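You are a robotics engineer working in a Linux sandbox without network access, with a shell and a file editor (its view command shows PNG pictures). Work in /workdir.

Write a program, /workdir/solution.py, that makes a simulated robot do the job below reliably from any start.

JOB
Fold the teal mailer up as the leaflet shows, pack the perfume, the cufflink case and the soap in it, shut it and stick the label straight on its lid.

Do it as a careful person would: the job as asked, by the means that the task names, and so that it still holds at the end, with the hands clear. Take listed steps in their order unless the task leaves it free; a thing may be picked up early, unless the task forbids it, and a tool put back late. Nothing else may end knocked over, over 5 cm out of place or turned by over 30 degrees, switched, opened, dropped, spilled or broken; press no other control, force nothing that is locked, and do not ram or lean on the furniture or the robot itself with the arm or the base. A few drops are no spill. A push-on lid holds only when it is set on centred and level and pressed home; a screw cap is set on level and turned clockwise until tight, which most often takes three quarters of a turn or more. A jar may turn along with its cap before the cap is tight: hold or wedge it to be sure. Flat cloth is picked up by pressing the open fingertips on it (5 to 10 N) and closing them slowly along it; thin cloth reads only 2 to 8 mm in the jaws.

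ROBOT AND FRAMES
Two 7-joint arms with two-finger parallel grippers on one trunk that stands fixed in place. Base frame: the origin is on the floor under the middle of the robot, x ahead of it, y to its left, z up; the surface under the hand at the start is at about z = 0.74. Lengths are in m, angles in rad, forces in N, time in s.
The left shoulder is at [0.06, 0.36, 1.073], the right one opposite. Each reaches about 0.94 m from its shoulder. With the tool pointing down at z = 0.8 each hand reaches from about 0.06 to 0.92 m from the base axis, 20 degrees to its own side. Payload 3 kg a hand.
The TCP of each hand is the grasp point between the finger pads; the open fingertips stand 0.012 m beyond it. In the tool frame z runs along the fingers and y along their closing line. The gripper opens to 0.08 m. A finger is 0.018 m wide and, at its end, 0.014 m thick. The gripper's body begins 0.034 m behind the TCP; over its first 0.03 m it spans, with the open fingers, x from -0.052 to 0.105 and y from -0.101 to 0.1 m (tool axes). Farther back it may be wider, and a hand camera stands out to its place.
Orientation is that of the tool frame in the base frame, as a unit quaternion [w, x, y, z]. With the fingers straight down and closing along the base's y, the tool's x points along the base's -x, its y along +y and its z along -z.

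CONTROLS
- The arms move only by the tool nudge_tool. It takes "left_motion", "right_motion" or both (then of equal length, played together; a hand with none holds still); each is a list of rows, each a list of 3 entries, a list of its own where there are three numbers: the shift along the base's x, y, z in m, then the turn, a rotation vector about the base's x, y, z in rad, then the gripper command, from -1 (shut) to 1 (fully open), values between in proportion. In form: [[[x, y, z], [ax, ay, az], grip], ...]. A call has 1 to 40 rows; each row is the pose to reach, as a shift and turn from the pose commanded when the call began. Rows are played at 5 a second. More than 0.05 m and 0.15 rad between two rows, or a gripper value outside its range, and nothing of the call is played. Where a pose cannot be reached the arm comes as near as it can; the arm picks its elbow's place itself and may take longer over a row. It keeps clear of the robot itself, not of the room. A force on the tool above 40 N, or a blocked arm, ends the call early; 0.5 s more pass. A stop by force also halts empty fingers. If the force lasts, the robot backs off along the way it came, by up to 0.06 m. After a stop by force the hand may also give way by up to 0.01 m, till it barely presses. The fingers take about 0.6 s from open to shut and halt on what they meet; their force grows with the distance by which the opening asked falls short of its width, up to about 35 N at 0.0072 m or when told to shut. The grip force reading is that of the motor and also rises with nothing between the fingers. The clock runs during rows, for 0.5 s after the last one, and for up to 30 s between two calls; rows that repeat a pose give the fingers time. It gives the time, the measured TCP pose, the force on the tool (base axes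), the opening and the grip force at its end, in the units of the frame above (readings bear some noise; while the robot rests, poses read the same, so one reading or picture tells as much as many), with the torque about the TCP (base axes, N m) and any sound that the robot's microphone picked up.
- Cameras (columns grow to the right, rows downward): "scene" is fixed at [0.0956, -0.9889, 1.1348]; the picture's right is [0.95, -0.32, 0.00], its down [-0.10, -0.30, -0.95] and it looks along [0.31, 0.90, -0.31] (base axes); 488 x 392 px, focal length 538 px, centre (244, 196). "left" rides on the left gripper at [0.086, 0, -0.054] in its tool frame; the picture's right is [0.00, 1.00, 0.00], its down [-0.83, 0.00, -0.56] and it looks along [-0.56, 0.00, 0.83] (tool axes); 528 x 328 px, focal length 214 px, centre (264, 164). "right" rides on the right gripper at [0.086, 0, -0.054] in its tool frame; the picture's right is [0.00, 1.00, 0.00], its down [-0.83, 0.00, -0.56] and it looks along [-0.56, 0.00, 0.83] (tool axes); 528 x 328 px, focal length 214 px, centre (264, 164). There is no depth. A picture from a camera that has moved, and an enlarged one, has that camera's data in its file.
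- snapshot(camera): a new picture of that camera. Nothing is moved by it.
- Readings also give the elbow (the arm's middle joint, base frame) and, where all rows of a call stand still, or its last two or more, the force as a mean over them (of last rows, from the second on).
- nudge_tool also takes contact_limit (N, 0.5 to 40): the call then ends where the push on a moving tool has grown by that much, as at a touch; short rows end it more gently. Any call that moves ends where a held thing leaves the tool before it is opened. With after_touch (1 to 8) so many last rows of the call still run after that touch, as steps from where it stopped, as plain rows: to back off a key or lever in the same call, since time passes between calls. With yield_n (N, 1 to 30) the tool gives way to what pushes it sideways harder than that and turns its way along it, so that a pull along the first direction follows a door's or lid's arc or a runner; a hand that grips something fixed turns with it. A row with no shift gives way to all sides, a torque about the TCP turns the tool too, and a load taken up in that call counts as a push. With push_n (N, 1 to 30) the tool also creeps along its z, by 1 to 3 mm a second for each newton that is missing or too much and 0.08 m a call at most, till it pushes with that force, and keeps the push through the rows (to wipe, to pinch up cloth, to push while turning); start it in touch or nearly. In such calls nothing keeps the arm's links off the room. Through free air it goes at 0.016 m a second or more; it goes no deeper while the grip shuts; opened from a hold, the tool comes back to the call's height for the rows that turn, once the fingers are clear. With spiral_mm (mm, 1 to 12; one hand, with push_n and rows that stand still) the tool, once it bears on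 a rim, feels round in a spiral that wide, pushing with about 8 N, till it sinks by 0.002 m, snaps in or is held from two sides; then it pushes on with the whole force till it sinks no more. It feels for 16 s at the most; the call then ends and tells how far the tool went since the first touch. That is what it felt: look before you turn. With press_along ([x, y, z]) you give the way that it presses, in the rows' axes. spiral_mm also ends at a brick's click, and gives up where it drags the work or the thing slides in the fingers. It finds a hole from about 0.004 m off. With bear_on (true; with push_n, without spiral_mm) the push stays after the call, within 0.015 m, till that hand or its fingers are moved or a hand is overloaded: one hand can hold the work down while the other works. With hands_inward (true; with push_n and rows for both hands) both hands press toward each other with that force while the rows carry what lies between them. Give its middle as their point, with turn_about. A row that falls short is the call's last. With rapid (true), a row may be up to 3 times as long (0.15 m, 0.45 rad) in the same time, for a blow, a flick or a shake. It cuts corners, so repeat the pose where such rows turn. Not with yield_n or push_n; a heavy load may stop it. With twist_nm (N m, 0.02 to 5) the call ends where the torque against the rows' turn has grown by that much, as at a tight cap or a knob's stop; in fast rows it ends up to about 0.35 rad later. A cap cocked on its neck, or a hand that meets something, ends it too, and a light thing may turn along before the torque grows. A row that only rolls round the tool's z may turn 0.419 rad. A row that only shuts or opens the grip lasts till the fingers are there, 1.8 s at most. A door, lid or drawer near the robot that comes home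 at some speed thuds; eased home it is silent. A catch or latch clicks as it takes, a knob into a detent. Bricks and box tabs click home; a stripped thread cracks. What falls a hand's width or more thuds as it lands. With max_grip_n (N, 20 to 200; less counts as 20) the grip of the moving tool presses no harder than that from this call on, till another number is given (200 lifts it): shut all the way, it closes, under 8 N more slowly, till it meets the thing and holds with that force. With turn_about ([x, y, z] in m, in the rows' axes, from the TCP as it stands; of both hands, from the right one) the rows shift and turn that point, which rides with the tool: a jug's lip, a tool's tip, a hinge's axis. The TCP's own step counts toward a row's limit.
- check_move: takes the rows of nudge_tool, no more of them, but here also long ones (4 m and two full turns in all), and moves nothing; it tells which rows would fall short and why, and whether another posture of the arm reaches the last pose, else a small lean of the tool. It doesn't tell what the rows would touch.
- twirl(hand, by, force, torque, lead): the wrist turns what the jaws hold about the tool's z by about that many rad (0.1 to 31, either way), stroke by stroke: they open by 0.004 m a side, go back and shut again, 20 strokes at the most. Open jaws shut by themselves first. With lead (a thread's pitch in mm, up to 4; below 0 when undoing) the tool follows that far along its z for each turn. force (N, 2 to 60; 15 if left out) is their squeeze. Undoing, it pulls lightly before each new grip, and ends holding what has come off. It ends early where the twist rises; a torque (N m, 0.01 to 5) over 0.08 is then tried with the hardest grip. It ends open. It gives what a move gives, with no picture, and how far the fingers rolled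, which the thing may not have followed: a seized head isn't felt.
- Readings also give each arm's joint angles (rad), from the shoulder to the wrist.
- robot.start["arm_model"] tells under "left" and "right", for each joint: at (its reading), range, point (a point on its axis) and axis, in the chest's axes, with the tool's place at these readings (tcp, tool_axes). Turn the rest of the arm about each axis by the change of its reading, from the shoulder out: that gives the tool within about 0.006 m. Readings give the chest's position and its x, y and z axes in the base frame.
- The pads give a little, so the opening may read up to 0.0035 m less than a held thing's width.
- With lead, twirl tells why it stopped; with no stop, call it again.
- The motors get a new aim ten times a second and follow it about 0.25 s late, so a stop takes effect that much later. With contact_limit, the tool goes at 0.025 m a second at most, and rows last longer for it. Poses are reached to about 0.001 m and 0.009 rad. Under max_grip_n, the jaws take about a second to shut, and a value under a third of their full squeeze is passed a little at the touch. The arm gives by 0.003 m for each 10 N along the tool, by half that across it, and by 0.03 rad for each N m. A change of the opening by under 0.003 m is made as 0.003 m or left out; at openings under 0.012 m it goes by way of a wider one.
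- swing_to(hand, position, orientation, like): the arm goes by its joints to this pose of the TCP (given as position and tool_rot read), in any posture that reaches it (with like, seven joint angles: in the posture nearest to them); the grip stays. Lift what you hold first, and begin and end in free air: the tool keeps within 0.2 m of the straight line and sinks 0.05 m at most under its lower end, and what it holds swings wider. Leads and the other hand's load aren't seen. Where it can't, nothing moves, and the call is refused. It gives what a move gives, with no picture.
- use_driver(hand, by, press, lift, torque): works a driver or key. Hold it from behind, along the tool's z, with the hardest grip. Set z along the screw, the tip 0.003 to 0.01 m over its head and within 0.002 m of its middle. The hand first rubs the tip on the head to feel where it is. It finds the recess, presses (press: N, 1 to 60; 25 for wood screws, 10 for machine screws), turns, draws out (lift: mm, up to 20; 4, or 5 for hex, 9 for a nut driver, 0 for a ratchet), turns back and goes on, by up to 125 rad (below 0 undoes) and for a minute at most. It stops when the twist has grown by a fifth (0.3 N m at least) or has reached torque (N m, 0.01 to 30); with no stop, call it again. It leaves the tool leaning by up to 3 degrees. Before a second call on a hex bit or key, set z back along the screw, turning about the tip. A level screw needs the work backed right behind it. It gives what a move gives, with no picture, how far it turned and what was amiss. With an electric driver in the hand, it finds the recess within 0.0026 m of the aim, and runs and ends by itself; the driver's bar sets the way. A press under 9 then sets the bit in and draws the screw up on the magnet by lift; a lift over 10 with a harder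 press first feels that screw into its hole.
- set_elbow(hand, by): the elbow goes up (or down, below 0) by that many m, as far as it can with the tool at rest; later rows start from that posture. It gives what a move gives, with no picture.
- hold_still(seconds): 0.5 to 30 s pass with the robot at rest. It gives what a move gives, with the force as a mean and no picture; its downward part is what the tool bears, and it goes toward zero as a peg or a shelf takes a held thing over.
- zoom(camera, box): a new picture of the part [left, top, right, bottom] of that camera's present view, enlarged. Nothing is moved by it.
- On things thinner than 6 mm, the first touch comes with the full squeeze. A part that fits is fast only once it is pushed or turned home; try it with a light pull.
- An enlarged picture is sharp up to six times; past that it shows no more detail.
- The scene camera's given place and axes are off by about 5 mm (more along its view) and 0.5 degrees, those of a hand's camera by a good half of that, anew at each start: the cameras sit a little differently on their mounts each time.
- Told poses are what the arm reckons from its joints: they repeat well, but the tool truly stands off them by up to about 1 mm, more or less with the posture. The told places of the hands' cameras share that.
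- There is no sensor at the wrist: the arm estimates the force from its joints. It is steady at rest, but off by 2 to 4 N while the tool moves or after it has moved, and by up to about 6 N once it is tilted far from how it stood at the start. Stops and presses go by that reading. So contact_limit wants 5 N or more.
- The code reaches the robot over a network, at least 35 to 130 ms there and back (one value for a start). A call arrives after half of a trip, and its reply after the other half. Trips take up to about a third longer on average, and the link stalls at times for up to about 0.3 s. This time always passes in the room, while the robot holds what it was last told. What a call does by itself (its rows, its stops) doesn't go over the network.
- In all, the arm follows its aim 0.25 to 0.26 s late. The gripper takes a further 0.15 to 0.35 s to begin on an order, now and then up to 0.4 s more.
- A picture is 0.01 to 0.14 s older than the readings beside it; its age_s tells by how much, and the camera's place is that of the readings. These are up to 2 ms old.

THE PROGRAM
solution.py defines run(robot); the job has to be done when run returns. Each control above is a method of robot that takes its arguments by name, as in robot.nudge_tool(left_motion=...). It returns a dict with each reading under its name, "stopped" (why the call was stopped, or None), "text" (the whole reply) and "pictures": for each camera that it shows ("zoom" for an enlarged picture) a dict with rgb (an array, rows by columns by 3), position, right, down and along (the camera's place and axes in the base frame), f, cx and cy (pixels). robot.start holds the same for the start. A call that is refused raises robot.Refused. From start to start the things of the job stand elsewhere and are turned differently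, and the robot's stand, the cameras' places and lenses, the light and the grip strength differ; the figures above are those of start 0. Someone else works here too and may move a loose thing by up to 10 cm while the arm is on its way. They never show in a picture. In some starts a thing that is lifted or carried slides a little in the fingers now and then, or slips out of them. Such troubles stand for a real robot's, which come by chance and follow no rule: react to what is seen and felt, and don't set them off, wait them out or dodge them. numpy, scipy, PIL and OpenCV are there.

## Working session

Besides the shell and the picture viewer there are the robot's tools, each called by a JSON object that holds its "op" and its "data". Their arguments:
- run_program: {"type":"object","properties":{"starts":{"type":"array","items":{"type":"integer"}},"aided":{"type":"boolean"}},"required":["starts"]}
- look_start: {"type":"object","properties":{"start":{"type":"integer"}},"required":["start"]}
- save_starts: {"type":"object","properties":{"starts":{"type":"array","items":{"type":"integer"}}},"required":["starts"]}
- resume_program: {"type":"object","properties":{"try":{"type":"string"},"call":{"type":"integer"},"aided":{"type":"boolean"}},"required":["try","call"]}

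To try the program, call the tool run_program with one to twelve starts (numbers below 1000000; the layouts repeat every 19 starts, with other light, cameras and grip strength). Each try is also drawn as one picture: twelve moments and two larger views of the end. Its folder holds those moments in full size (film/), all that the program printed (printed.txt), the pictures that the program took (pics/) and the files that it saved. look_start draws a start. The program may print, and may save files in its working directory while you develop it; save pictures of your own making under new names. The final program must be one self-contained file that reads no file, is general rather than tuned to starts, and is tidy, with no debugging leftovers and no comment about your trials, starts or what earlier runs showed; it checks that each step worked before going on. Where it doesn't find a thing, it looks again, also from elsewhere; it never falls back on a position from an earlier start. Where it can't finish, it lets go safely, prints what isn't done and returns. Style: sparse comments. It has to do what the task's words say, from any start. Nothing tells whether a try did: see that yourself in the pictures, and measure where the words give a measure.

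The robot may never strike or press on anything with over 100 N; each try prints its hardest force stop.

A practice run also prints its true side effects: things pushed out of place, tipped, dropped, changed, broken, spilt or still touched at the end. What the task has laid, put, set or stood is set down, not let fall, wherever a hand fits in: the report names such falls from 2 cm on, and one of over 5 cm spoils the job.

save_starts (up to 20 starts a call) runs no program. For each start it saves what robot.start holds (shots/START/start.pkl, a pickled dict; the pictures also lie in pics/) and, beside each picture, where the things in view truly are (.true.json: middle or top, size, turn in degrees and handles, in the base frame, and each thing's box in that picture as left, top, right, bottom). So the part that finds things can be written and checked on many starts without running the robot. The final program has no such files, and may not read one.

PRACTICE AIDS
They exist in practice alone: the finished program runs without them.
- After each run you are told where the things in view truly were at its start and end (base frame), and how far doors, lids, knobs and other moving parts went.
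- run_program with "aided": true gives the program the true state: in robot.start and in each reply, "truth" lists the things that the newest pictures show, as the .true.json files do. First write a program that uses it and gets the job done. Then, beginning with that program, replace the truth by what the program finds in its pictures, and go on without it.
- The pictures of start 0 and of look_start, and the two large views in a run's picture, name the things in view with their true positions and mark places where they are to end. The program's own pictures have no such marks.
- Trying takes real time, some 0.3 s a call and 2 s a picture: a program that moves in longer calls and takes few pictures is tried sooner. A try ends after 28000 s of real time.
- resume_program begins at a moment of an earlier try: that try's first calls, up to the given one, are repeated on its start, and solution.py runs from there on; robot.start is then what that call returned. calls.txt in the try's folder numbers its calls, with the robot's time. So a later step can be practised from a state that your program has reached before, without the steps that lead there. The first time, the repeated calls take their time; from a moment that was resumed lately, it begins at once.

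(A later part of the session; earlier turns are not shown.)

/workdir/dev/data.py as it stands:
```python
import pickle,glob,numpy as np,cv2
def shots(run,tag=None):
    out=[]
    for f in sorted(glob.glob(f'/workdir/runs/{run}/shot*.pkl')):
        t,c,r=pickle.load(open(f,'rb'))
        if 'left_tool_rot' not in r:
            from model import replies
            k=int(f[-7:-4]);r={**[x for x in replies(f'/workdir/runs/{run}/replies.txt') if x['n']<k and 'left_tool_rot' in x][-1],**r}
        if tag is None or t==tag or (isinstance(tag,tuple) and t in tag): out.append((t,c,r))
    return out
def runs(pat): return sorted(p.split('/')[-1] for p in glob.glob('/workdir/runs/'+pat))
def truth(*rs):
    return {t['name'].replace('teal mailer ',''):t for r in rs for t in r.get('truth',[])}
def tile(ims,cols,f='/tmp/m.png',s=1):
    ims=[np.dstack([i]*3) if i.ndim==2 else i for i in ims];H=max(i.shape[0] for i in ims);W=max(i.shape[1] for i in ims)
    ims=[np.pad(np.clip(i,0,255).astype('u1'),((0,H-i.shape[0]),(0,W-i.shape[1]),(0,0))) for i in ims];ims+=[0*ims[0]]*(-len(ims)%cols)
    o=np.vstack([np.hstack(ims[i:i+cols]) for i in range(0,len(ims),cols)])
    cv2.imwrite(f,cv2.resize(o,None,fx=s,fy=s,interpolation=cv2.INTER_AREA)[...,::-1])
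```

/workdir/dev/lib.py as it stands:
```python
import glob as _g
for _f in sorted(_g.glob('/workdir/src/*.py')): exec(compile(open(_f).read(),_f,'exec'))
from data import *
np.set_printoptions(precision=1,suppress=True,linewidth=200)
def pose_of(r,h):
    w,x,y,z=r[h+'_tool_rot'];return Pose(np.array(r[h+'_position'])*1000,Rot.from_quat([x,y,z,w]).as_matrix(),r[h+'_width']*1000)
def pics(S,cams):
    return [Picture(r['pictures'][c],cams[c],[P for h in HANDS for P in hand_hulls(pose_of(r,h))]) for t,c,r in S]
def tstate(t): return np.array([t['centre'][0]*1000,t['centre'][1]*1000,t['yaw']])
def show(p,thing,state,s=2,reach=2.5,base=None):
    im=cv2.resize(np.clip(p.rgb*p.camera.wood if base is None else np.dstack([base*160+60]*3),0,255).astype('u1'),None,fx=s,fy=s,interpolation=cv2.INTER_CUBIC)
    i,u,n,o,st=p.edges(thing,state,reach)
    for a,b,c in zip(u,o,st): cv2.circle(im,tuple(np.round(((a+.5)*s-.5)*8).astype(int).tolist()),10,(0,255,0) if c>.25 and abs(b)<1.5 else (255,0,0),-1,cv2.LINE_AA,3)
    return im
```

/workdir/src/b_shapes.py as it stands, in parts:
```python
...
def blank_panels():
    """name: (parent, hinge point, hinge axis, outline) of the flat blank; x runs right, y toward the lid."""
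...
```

```bash
cd /workdir; ./py - <<'E'
from lib import *
im=np.clip(np.load('/tmp/avg.npy')*1.3,0,255).astype('u1').copy()
for n,p in blank_panels().items():
    o=np.array(p[3],float);cv2.polylines(im,[np.round(np.c_[(o[:,0]+10)*4,(300-o[:,1])*4]*8).astype('i4')],True,(255,0,0),1,cv2.LINE_AA,3)
tile([np.rot90(im,-1)],1,s=.9)
A=np.load('/tmp/avg.npy');t=(A[...,1]+A[...,2])/2-A[...,0];mid=(np.median(t[t>20])+np.median(t[t<-20]))/2
c=max(cv2.findContours((t>mid).astype('u1'),cv2.RETR_EXTERNAL,cv2.CHAIN_APPROX_NONE)[0],key=len)
c=cv2.approxPolyDP(c,2.2,True)[:,0];print([(x/4-10,300-y/4) for x,y in c.tolist()])
E
```

```text
[(-10.0, 288.75), (-10.0, -116.25), (-7.0, -112.0), (-1.75, -109.5), (1.75, -109.5), (5.75, -111.0), (9.25, -114.5), (12.0, -119.25), (16.75, -120.0), (85.25, -119.75), (92.0, -117.5), (116.75, -115.75), (138.25, -104.25), (141.5, -101.5), (142.0, -68.25), (138.75, -62.75), (139.5, -61.25), (150.25, -60.0), (153.5, -56.75), (156.75, -55.75), (215.5, -53.25), (217.0, -52.25), (217.5, -44.5), (219.25, -40.0), (219.25, -22.0), (217.5, -18.0), (217.5, 17.5), (219.0, 21.5), (219.0, 40.75), (217.5, 44.5), (217.25, 51.5), (215.5, 53.25), (156.0, 55.75), (154.0, 56.5), (150.25, 60.0), (141.25, 61.0), (140.0, 62.25), (142.25, 69.0), (142.25, 98.5), (141.25, 101.75), (137.5, 104.75), (118.5, 115.0), (114.25, 116.0), (91.0, 117.5), (84.5, 121.5), (85.25, 123.25), (98.5, 129.5), (108.25, 137.75), (114.75, 145.0), (122.0, 155.0), (129.75, 168.0), (131.25, 171.75), (131.5, 205.5), (130.75, 208.5), (128.75, 210.25), (84.5, 226.0), (80.75, 228.75), (79.5, 233.5), (75.0, 237.5), (74.75, 268.5), (73.0, 275.75), (69.0, 281.75), (61.5, 287.0), (53.5, 288.75)]
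```

View /tmp/m.png

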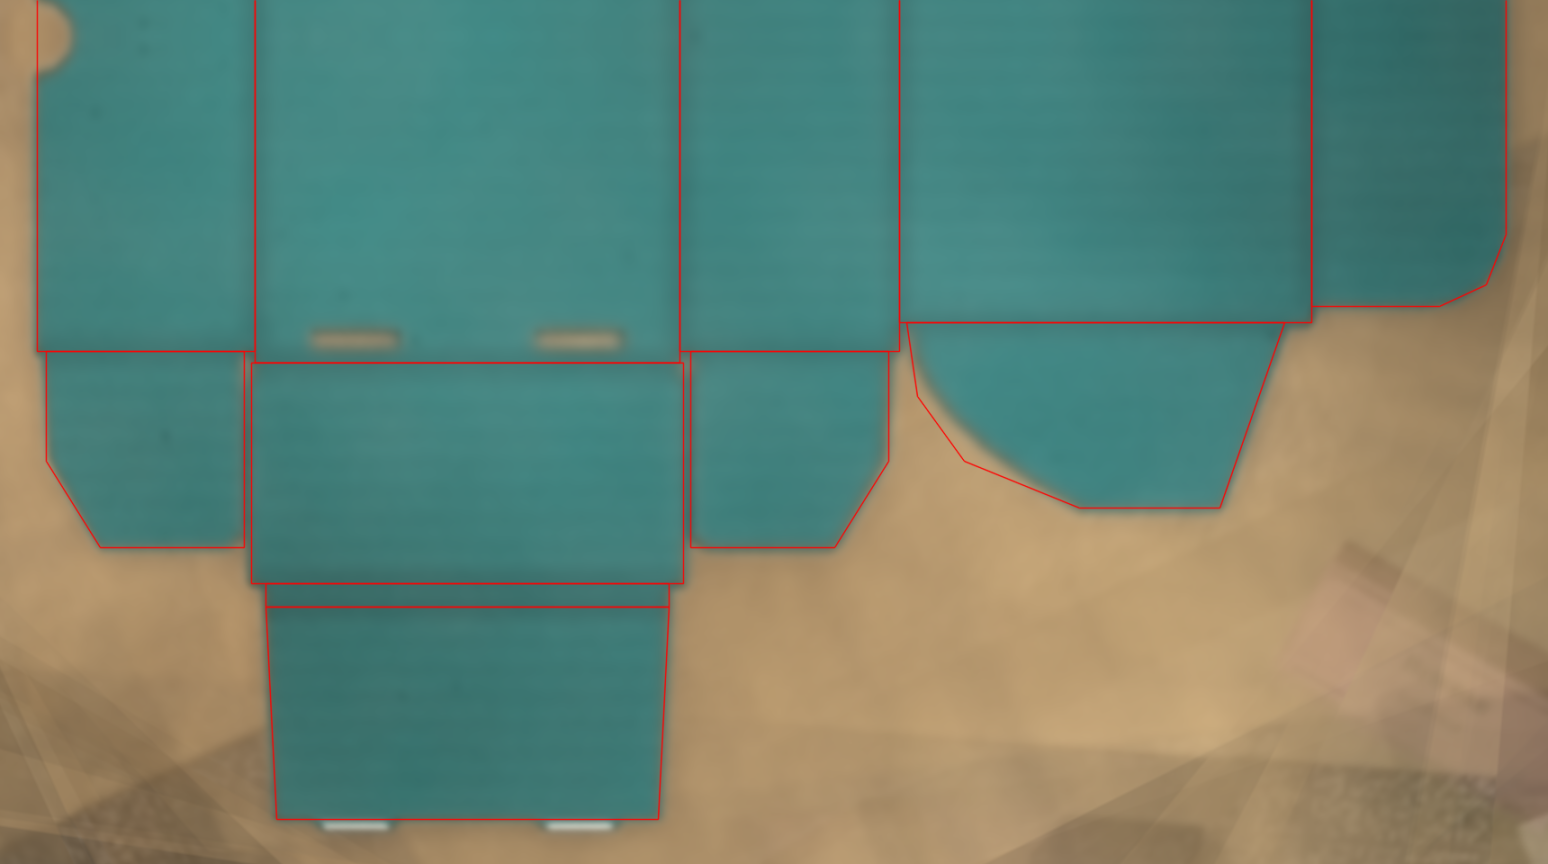

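```bash
cd /workdir; ls; ls src dev; wc -l src/* dev/*.py
```

```text
dev
last
mk
pics
py
runs
shots
solution.py
src
start0
zs
dev:
core0.py
data.py
dbg.py
e1.py
e2.py
e3.py
e4.py
e5.py
e5_front.py
e6.py
e7.py
e8.py
e9.py
geo.py
lib.py
ls_starts.py
maps.py
model.py
mont.py
off.py
ops.py
rect.py
steps.py
steps2.py

src:
a_head.py
b_shapes.py
c_see.py
  112 src/a_head.py
  134 src/b_shapes.py
  157 src/c_see.py
  223 dev/core0.py
   18 dev/data.py
   48 dev/dbg.py
   40 dev/e1.py
   16 dev/e2.py
   26 dev/e3.py
   22 dev/e4.py
   27 dev/e5.py
   27 dev/e5_front.py
   21 dev/e6.py
    4 dev/e7.py
    2 dev/e8.py
   24 dev/e9.py
   14 dev/geo.py
   14 dev/lib.py
   11 dev/ls_starts.py
   27 dev/maps.py
   76 dev/model.py
   14 dev/mont.py
   74 dev/off.py
   88 dev/ops.py
   18 dev/rect.py
   97 dev/steps.py
   80 dev/steps2.py
 1414 total
```

```bash
cd /workdir; cat src/a_head.py src/b_shapes.py src/c_see.py dev/lib.py dev/data.py
```

```text
import re

import cv2
import numpy as np
from scipy import ndimage
from scipy.optimize import least_squares
from scipy.spatial.transform import Rotation as Rot

# Lengths are in mm and angles in degrees.
HANDS = ("left", "right")
SIDE = {"left": -1, "right": 1}
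TABLE, CARD, TIP = 740.0, 3.0, 12.4
CELL = 4.0
GRID_X, GRID_Y = np.arange(40, 1040, CELL), np.arange(-760, 660, CELL)


class Trouble(Exception):
    pass


def sind(a):
    return np.sin(np.radians(a))


def cosd(a):
    return np.cos(np.radians(a))


def wrap(a, period=360):
    return (a + period / 2) % period - period / 2


def unit(v):
    return v / (np.linalg.norm(v, axis=-1, keepdims=True) + 1e-12)


def rot(axis, deg):
    a = np.array({"x": (1, 0, 0), "y": (0, 1, 0), "z": (0, 0, 1)}[axis] if isinstance(axis, str) else axis, float)
    return Rot.from_rotvec(unit(a) * np.radians(deg)).as_matrix()


def down(cam, lean=0, toward=0):
    """Fingers down with the camera toward the azimuth cam; the wrist leans toward another azimuth."""
    return rot((-sind(toward), cosd(toward), 0), lean) @ rot("z", cam) @ np.diag([1.0, -1.0, -1.0])


class Pose:
    """TCP, tool axes and jaw opening."""

    def __init__(self, p, R, w=0.0):
        self.p, self.R, self.w = np.array(p, float), R, w

    def shifted(self, d):
        return Pose(self.p + d, self.R, self.w)

    def up(self, dz):
        return self.shifted((0, 0, dz))

    def jaws(self, w):
        return Pose(self.p, self.R, w)

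    def toward(self, o, t):
        v = Rot.from_matrix(o.R @ self.R.T).as_rotvec()
        return Pose(self.p + (o.p - self.p) * t, Rot.from_rotvec(v * t).as_matrix() @ self.R, self.w + (o.w - self.w) * t)

    def gap(self, o):
        return np.array([np.linalg.norm(o.p - self.p), Rot.from_matrix(o.R @ self.R.T).magnitude()])


class Frame:
    """A frame on the table; with side -1 its x is mirrored, so that either hand can work at +x."""

    def __init__(self, o, yaw, side=1):
        self.o, self.yaw, self.side = np.array(o, float), yaw, side
        self.R = rot("z", yaw) @ np.diag([side, 1.0, 1.0])

    def facing(self, side):
        return Frame(self.o, self.yaw, side)

    def world(self, p):
        return np.asarray(p, float) @ self.R.T + self.o

    def local(self, p):
        return (np.asarray(p, float) - self.o) @ self.R

    def pose(self, p, R, w=0.0, at=(0, 0, 0)):
        """The pose that puts the tool point `at` (from the fingertips' middle) on the local point p."""
        p = np.asarray(p, float) - R @ (np.array(at, float) + (0, 0, TIP))
        return Pose(self.world(p), self.R @ R @ np.diag([1.0, self.side, 1.0]), w)


def place(state, side=1):
    return Frame((state[0], state[1], TABLE), state[2], side)


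def hand_hulls(q):
    """Corner points of the convex parts of a hand and its wrist."""
    def box(xs, ys, zs):
        return [(x, y, z) for x in xs for y in ys for z in zs]

    def drum(r, zs):
        return [(r * cosd(a), r * sind(a), z) for a in range(0, 360, 45) for z in zs]

    h = q.w / 2
    parts = [box((-17, 17), (-92, 92), (-46.5,)) + box((-20, 20), (-101, 101), (-56,)) + box((-29, 29), (-96, 96), (-118, -150)),
             box((-52, -30), (-16, 16), (-58, -98)),
             [(x, y, z) for y in (-13, 13) for x, z in ((90, -61), (109, -83), (88, -97), (73, -75), (28, -110), (26, -99))],
             drum(48, (-125, -210)) + drum(58, (-260, -300))]
    for s in (-1, 1):
        parts += [box((-8.8, 8.8), (s * h, s * (h + 13.5)), (0, -18)),
                  box((-8.8, 8.8), (s * (h + 7), s * (h + 15)), (-18,)) + box((-10.5, 10.5), (s * (h + 10), s * (h + 24.5)), (-35, -47))]
    return [(np.array(P) + (0, 0, TIP)) @ q.R.T + q.p for P in parts]


def mirrored(half):
    return half + [(-x, y) for x, y in half[::-1]]


def rectangle(a, b):
    return mirrored([(a / 2, -b / 2), (a / 2, b / 2)])


def blank_panels():
    """name: (parent, hinge point, hinge axis, outline) of the flat blank; x runs right, y toward the lid."""
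    panels = {"base": (None, (0, 0), (1, 0), rectangle(181.4, 118)),
              "front": ("base", (0, -59), (-1, 0), mirrored([(87.5, -119.5), (87.5, -59)])),
              "back": ("base", (0, 59), (1, 0), mirrored([(87.5, 59), (87.5, 120)])),
              "lid": ("back", (0, 120), (1, 0), mirrored([(79.5, 120), (79.5, 234.5)])),
              "tuck": ("lid", (0, 234.5), (1, 0), mirrored([(75, 234.5), (75, 270), (69, 283), (55, 288.5)]))}
    ear = [(87.5, 62), (142, 62), (142, 102), (118, 117), (87.5, 117)]
    for s, n in ((1, "right "), (-1, "left ")):
        for name, parent, hinge, outline in (
                ("front ear", "front", 87.5, [(x, -y) for x, y in ear[::-1]]),
                ("back ear", "back", 87.5, ear),
                ("outer", "base", 90.7, [(90.7, -60), (152, -60), (152, 60), (90.7, 60)]),
                ("top", n + "outer", 152, [(152, -56), (158.5, -56), (158.5, 56), (152, 56)]),
                ("inner", n + "top", 158.5, [(158.5, -56), (217.5, -53), (217.5, 53), (158.5, 56)]),
                ("wing", "lid", 79.5, [(79.5, 122), (100, 125), (118, 138), (131, 170), (131, 209), (79.5, 227)])):
            panels[n + name] = (parent, (s * hinge, 0), (0, -s), [(s * x, y) for x, y in outline[::s]])
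    return panels


def border(outline, gap):
    """Points along an anticlockwise outline, and the outward direction at each."""
    points, outward = [], []
    for a, b in zip(np.array(outline, float), np.roll(outline, -1, 0)):
        length = np.linalg.norm(b - a)
        n = max(1, int(length / gap))
        points += [(*(a + (b - a) * (i + 0.5) / n), 0) for i in range(n)]
        outward += [((b - a)[1] / length, (a - b)[0] / length, 0)] * n
    return np.array(points), np.array(outward)


class Block:
    """An upright box; its state is x, y and yaw."""

    def __init__(self, name, tint, size, foot=0.0):
        self.name, self.tint, self.size, self.foot = name, tint, size, foot
        self.points, self.outward = border(rectangle(*size[:2]), 4)
        self.state = None

    def frame(self):
        return place(self.state)

    def rim(self, state):
        F, P = place(state), np.vstack([self.points + (0, 0, self.foot + z) for z in (0, self.size[2])])
        return F.world(P), np.vstack([self.outward] * 2) @ F.R.T

    def tangents(self, state):
        return np.cross(self.rim(state)[1], (0, 0, 1))

    def shown(self, state, picture):
        P, out = self.rim(state)
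        facing = ((picture.position - P) * out).sum(1) > 0
        return facing == (np.arange(len(P)) < len(self.points))


class Mailer:
    """The hinged blank; its state is x, y, yaw and the angle of every panel."""

    name, tint = "mailer", "teal"

    def __init__(self):
        self.panels = blank_panels()
        self.index = {n: 3 + i for i, n in enumerate(self.panels)}
        self.borders = [border(p[3], 6) for p in self.panels.values()]
        self.sides = [border(p[3], 1000) for p in self.panels.values()]
        self.owner = np.tile(np.repeat(np.arange(len(self.panels)), [len(b[0]) for b in self.borders]), 2)
        self.state = np.zeros(3 + len(self.panels))
        beyond = np.vstack([P + 0.5 * out for P, out in self.borders])
        self.cut = np.tile(~np.any([self.within(i, beyond) for i in range(len(self.panels))], 0), 2)

    def __getitem__(self, name):
        return self.state[self.index[name]]

    def __setitem__(self, name, angle):
        self.state[self.index[name]] = angle

    def frame(self, side=1):
        return place(self.state, side)

    def within(self, i, P):
        middle, out = self.sides[i]
        return (P @ out.T < (middle * out).sum(1)).all(1)

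    def placements(self, state):
        F = place(state)
        T = {None: (F.R, F.o)}
        turns = Rot.from_rotvec([(*p[2], 0) for p in self.panels.values()] * np.radians(state[3:, None])).as_matrix()
        for (name, (parent, hinge, _, _)), Q in zip(self.panels.items(), turns):
            (R, t), p = T[parent], np.array((*hinge, CARD / 2))
            T[name] = R @ Q, t + R @ (p - Q @ p)
        return list(T.values())[1:]

    def rim(self, state):
        T = self.placements(state)
        P = [(P + (0, 0, z)) @ R.T + t for z in (0, CARD) for (P, _), (R, t) in zip(self.borders, T)]
        return np.vstack(P), np.vstack([out @ R.T for (_, out), (R, _) in zip(self.borders, T)] * 2)

    def tangents(self, state):
        return np.vstack([np.cross(out, (0, 0, 1)) @ R.T for (_, out), (R, _) in zip(self.borders, self.placements(state))] * 2)

    def corners(self, state):
        return [np.array([(x, y, CARD / 2) for x, y in p[3]]) @ R.T + t
                for p, (R, t) in zip(self.panels.values(), self.placements(state))]

    def first_hit(self, T, eye, P):
        """How far behind each point the line of sight first meets card."""
        first = np.full(len(P), np.inf)
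        for i, (R, t) in enumerate(T):
            e, d = (eye - t) @ R, (P - eye) @ R
            s = (CARD * (e[2] > 0) - e[2]) / (d[:, 2] + 1e-9)
            first = np.where((s > 0) & self.within(i, e + d * s[:, None]), np.minimum(first, s), first)
        return (first - 1) * np.linalg.norm(P - eye, axis=1)

    def shown(self, state, picture):
        """The rim points where teal ends: against the room, or at a brown cut edge."""
        T, (P, out) = self.placements(state), self.rim(state)
        normal = np.array([R[:, 2] for R, _ in T])[self.owner] * np.repeat((-1, 1), len(P) // 2)[:, None]
        sight = unit(picture.position - P)
        along = np.cross(out, normal)
        aside = unit(np.cross(along, sight))
        aside *= np.sign((aside * out).sum(1))[:, None]
        brown = self.cut & ((sight * out).sum(1) > 0.55)
        alone = np.isinf(self.first_hit(T, picture.position, P + 5 * aside))
        return ((sight * normal).sum(1) > 0.1) & (self.first_hit(T, picture.position, P) > -3) & (brown | alone)


class Camera:
    def __init__(self):
        self.mount, self.wood = np.zeros(6), None


class Picture:
    """A hand camera's picture, its colours balanced on the table's wood."""

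    def __init__(self, raw, camera, hulls):
        self.camera, self.f, self.centre = camera, raw["f"], np.array([raw["cx"], raw["cy"]]) - 0.5
        self.told = np.array(raw["position"]) * 1000, np.array([raw["right"], raw["down"], raw["along"]]).T
        rgb = cv2.GaussianBlur(raw["rgb"].astype(np.float32), (0, 0), 0.7) + 1
        if camera.wood is None:
            hue, saturation, _ = cv2.split(cv2.cvtColor(rgb / 256, cv2.COLOR_RGB2HSV))
            camera.wood = np.median(rgb[(hue > 10) & (hue < 70) & (saturation > 0.2)], axis=0)
        self.rgb, self.tints = rgb / camera.wood, {}
        hidden = np.ones(rgb.shape[:2], np.uint8)
        hidden[1:-1, 1:-1] = 0
        for P in hulls:
            P = P[(P - self.position) @ self.axes[:, 2] > 5]
            if len(P) > 2:
                cv2.fillConvexPoly(hidden, cv2.convexHull(self.project(P).astype(np.int32)), 1)
        self.clear = 1 - cv2.dilate(hidden, np.ones((9, 9), np.uint8)).astype(np.float32)

    @property
    def position(self):
        return self.told[0] + self.told[1] @ self.camera.mount[:3]

    @property
    def axes(self):
        return self.told[1] @ Rot.from_rotvec(np.radians(self.camera.mount[3:])).as_matrix()

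    def project(self, P):
        c = (P - self.position) @ self.axes
        return c[..., :2] / np.maximum(c[..., 2:], 1) * self.f + self.centre

    def tint(self, name):
        """A map that is near 1 on the named colour and near 0 on wood."""
        if name not in self.tints:
            R, G, B = cv2.split(self.rgb)
            bright = (R + G + B) / 3
            near = cv2.GaussianBlur(bright, (0, 0), 3) + 0.03
            if name == "black":
                bright = cv2.morphologyEx(bright, cv2.MORPH_OPEN, np.ones((7, 7), np.uint8))
                around = cv2.blur(cv2.morphologyEx(bright, cv2.MORPH_CLOSE, np.ones((75, 75), np.uint8)), (15, 15))
                value = 1.6 * (1 - bright / around)
            elif name == "white":
                value = cv2.morphologyEx(B, cv2.MORPH_CLOSE, np.ones((7, 7), np.uint8))
                value = 1.2 * value / (cv2.GaussianBlur(value, (0, 0), 25) + 0.03) - 1
            elif name == "wood":
                value = 1.5 - np.hypot(R - G, B - G) / (0.17 * bright + 0.005)
            elif name == "paper":
                value = 1.5 - np.hypot(1.5 * (R - 0.87 * G), B - 1.42 * G) / (0.22 * bright + 0.005)
            else:
                value = {"teal": (G + B) / 2 - R, "pink": 2.4 * (R - G) + (B - G), "yellow": 0.6 * (R + G) - 1.2 * B}[name] / near
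            self.tints[name] = value
        return self.tints[name]

    def edges(self, thing, state, reach):
        """Looks across the thing's outline for the step in its colour: point numbers, pixels, normals, offsets, steps."""
        P, out = thing.rim(state)
        i = np.flatnonzero(thing.shown(state, self) & (sample(self.clear, self.project(P)) > 0.99))
        u = self.project(P[i])
        along = self.project(P[i] + thing.tangents(state)[i]) - u
        normal = unit(along[:, ::-1] * (1, -1))
        normal *= np.sign(((self.project(P[i] + out[i]) - u) * normal).sum(1))[:, None]
        offsets = np.arange(-reach - 1.5, reach + 1.6, 0.5)
        line = u[:, None] + normal[:, None] * offsets[:, None]
        profile = sample(self.tint(thing.tint), line)
        step = (profile[:, :-6] - profile[:, 6:]) * sample(self.clear, line)[:, 3:-3]
        best = step.max(1, initial=0)
        peak = offsets[3:-3][(step * (1 - 0.3 * np.abs(offsets[3:-3]) / reach)).argmax(1)]
        weight = np.maximum(step - 0.65 * best[:, None], 1e-9) * (np.abs(offsets[3:-3] - peak[:, None]) < 2.1)
        return i, u, normal, weight @ offsets[3:-3] / weight.sum(1), best


def sample(image, u):
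    return ndimage.map_coordinates(image, [u[..., 1], u[..., 0]], order=1)


def misfit(thing, state, pictures, edges):
    P = thing.rim(state)[0]
    return np.concatenate([(((p.project(P[i]) - u) * normal).sum(1) - offset)[step > 0.25]
                           for p, (i, u, normal, offset, step) in zip(pictures, edges)])


def fit(thing, state, pictures, free=(0, 1, 2), reaches=(10, 5, 2.5)):
    """Fits the free numbers of the state to the pictures; also gives the share of the outline that was found."""
    state, free = np.array(state, float), list(free)
    guess = state[free]
    for reach in reaches:
        edges = [p.edges(thing, state, reach) for p in pictures]

        def errors(v):
            state[free] = guess + v
            return np.r_[misfit(thing, state, pictures, edges), 0.01 * v]

        left = errors(least_squares(errors, state[free] - guess, loss="cauchy", f_scale=reach / 5, max_nfev=12).x)
    expected = sum(len(e[0]) for e in edges)
    return state, (np.abs(left[:-len(free)]) < 1.5).sum() / max(expected, 20)


def calibrate(mailer, pictures):
    """Finds how the cameras sit on their mounts from several views of the flat blank."""
    cameras = list({id(p.camera): p.camera for p in pictures}.values())
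    v, start = np.zeros(3 + 6 * len(cameras)), mailer.state[:3].copy()
    for reach in (10, 5, 2.5):
        edges = [p.edges(mailer, mailer.state, reach) for p in pictures]

        def errors(v):
            mailer.state[:3] = start + v[:3]
            for camera, mount in zip(cameras, v[3:].reshape(-1, 6)):
                camera.mount = mount.copy()
            return np.r_[misfit(mailer, mailer.state, pictures, edges), (v[3:].reshape(-1, 2, 3) / [[10], [1]]).ravel()]

        v = least_squares(errors, v, loss="cauchy", f_scale=reach / 4, max_nfev=15).x
        left = errors(v)
    return (np.abs(left) < 1.5).sum() / max(sum(len(e[0]) for e in edges), 20)


def grid(z):
    x, y = np.meshgrid(GRID_X, GRID_Y, indexing="ij")
    return np.stack([x, y, np.full(x.shape, TABLE + z)], -1)


def overhead(pictures, tint, z):
    """The plane z from above: 1 where it has the tint, -1 where not, 0 where unseen."""
    total, seen = 0, 1e-6
    for p in pictures:
        u = p.project(grid(z))
        clear = sample(p.clear, u)
        total, seen = total + clear * np.clip(4 * sample(p.tint(tint), u) - 2.2, -1, 1), seen + clear
    return (total / seen).astype(np.float32)


def search(view, patches, yaws, allowed=True):
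    """Where a pattern of (outline, value) patches fits the overhead view best: x, y, yaw and the match, 1 at most."""
    half = int(max(np.linalg.norm(o, axis=1).max() for o, _ in patches) / CELL) + 2
    view, best = np.pad(view, half), (0, 0, 0, -1)
    for yaw in yaws:
        pattern = np.zeros((2 * half + 1, 2 * half + 1), np.float32)
        for outline, value in patches:
            corners = (np.array(outline) @ rot("z", yaw)[:2, :2].T / CELL + half)[:, ::-1]
            cv2.fillPoly(pattern, [np.round(corners * 16).astype(np.int32)], value, shift=4)
        match = np.where(allowed, cv2.matchTemplate(view, pattern, cv2.TM_CCORR) / np.abs(pattern).sum(), -1)
        i, j = np.unravel_index(match.argmax(), match.shape)
        if match[i, j] > best[3]:
            best = GRID_X[i], GRID_Y[j], yaw, match[i, j]
    return np.array(best[:3], float), best[3]


def ringed(outlines, width):
    ring = width * np.array([(cosd(a), sind(a)) for a in range(0, 360, 45)])
    hulls = [cv2.convexHull((np.array(o)[:, None] + ring).reshape(-1, 2).astype(np.float32))[:, 0] for o in outlines]
    return [(h, -1) for h in hulls] + [(o, 1) for o in outlines]
import glob as _g
for _f in sorted(_g.glob('/workdir/src/*.py')): exec(compile(open(_f).read(),_f,'exec'))
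from data import *
np.set_printoptions(precision=1,suppress=True,linewidth=200)
def pose_of(r,h):
    w,x,y,z=r[h+'_tool_rot'];return Pose(np.array(r[h+'_position'])*1000,Rot.from_quat([x,y,z,w]).as_matrix(),r[h+'_width']*1000)
def pics(S,cams):
    return [Picture(r['pictures'][c],cams[c],[P for h in HANDS for P in hand_hulls(pose_of(r,h))]) for t,c,r in S]
def tstate(t): return np.array([t['centre'][0]*1000,t['centre'][1]*1000,t['yaw']])
def show(p,thing,state,s=2,reach=2.5,base=None):
    im=cv2.resize(np.clip(p.rgb*p.camera.wood if base is None else np.dstack([base*160+60]*3),0,255).astype('u1'),None,fx=s,fy=s,interpolation=cv2.INTER_CUBIC)
    i,u,n,o,st=p.edges(thing,state,reach)
    for a,b,c in zip(u,o,st): cv2.circle(im,tuple(np.round(((a+.5)*s-.5)*8).astype(int).tolist()),10,(0,255,0) if c>.25 and abs(b)<1.5 else (255,0,0),-1,cv2.LINE_AA,3)
    return im
import pickle,glob,numpy as np,cv2
def shots(run,tag=None):
    out=[]
    for f in sorted(glob.glob(f'/workdir/runs/{run}/shot*.pkl')):
        t,c,r=pickle.load(open(f,'rb'))
        if 'left_tool_rot' not in r:
            from model import replies
            k=int(f[-7:-4]);r={**[x for x in replies(f'/workdir/runs/{run}/replies.txt') if x['n']<k and 'left_tool_rot' in x][-1],**r}
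        if tag is None or t==tag or (isinstance(tag,tuple) and t in tag): out.append((t,c,r))
    return out
def runs(pat): return sorted(p.split('/')[-1] for p in glob.glob('/workdir/runs/'+pat))
def truth(*rs):
    return {t['name'].replace('teal mailer ',''):t for r in rs for t in r.get('truth',[])}
def tile(ims,cols,f='/tmp/m.png',s=1):
    ims=[np.dstack([i]*3) if i.ndim==2 else i for i in ims];H=max(i.shape[0] for i in ims);W=max(i.shape[1] for i in ims)
    ims=[np.pad(np.clip(i,0,255).astype('u1'),((0,H-i.shape[0]),(0,W-i.shape[1]),(0,0))) for i in ims];ims+=[0*ims[0]]*(-len(ims)%cols)
    o=np.vstack([np.hstack(ims[i:i+cols]) for i in range(0,len(ims),cols)])
    cv2.imwrite(f,cv2.resize(o,None,fx=s,fy=s,interpolation=cv2.INTER_AREA)[...,::-1])
```

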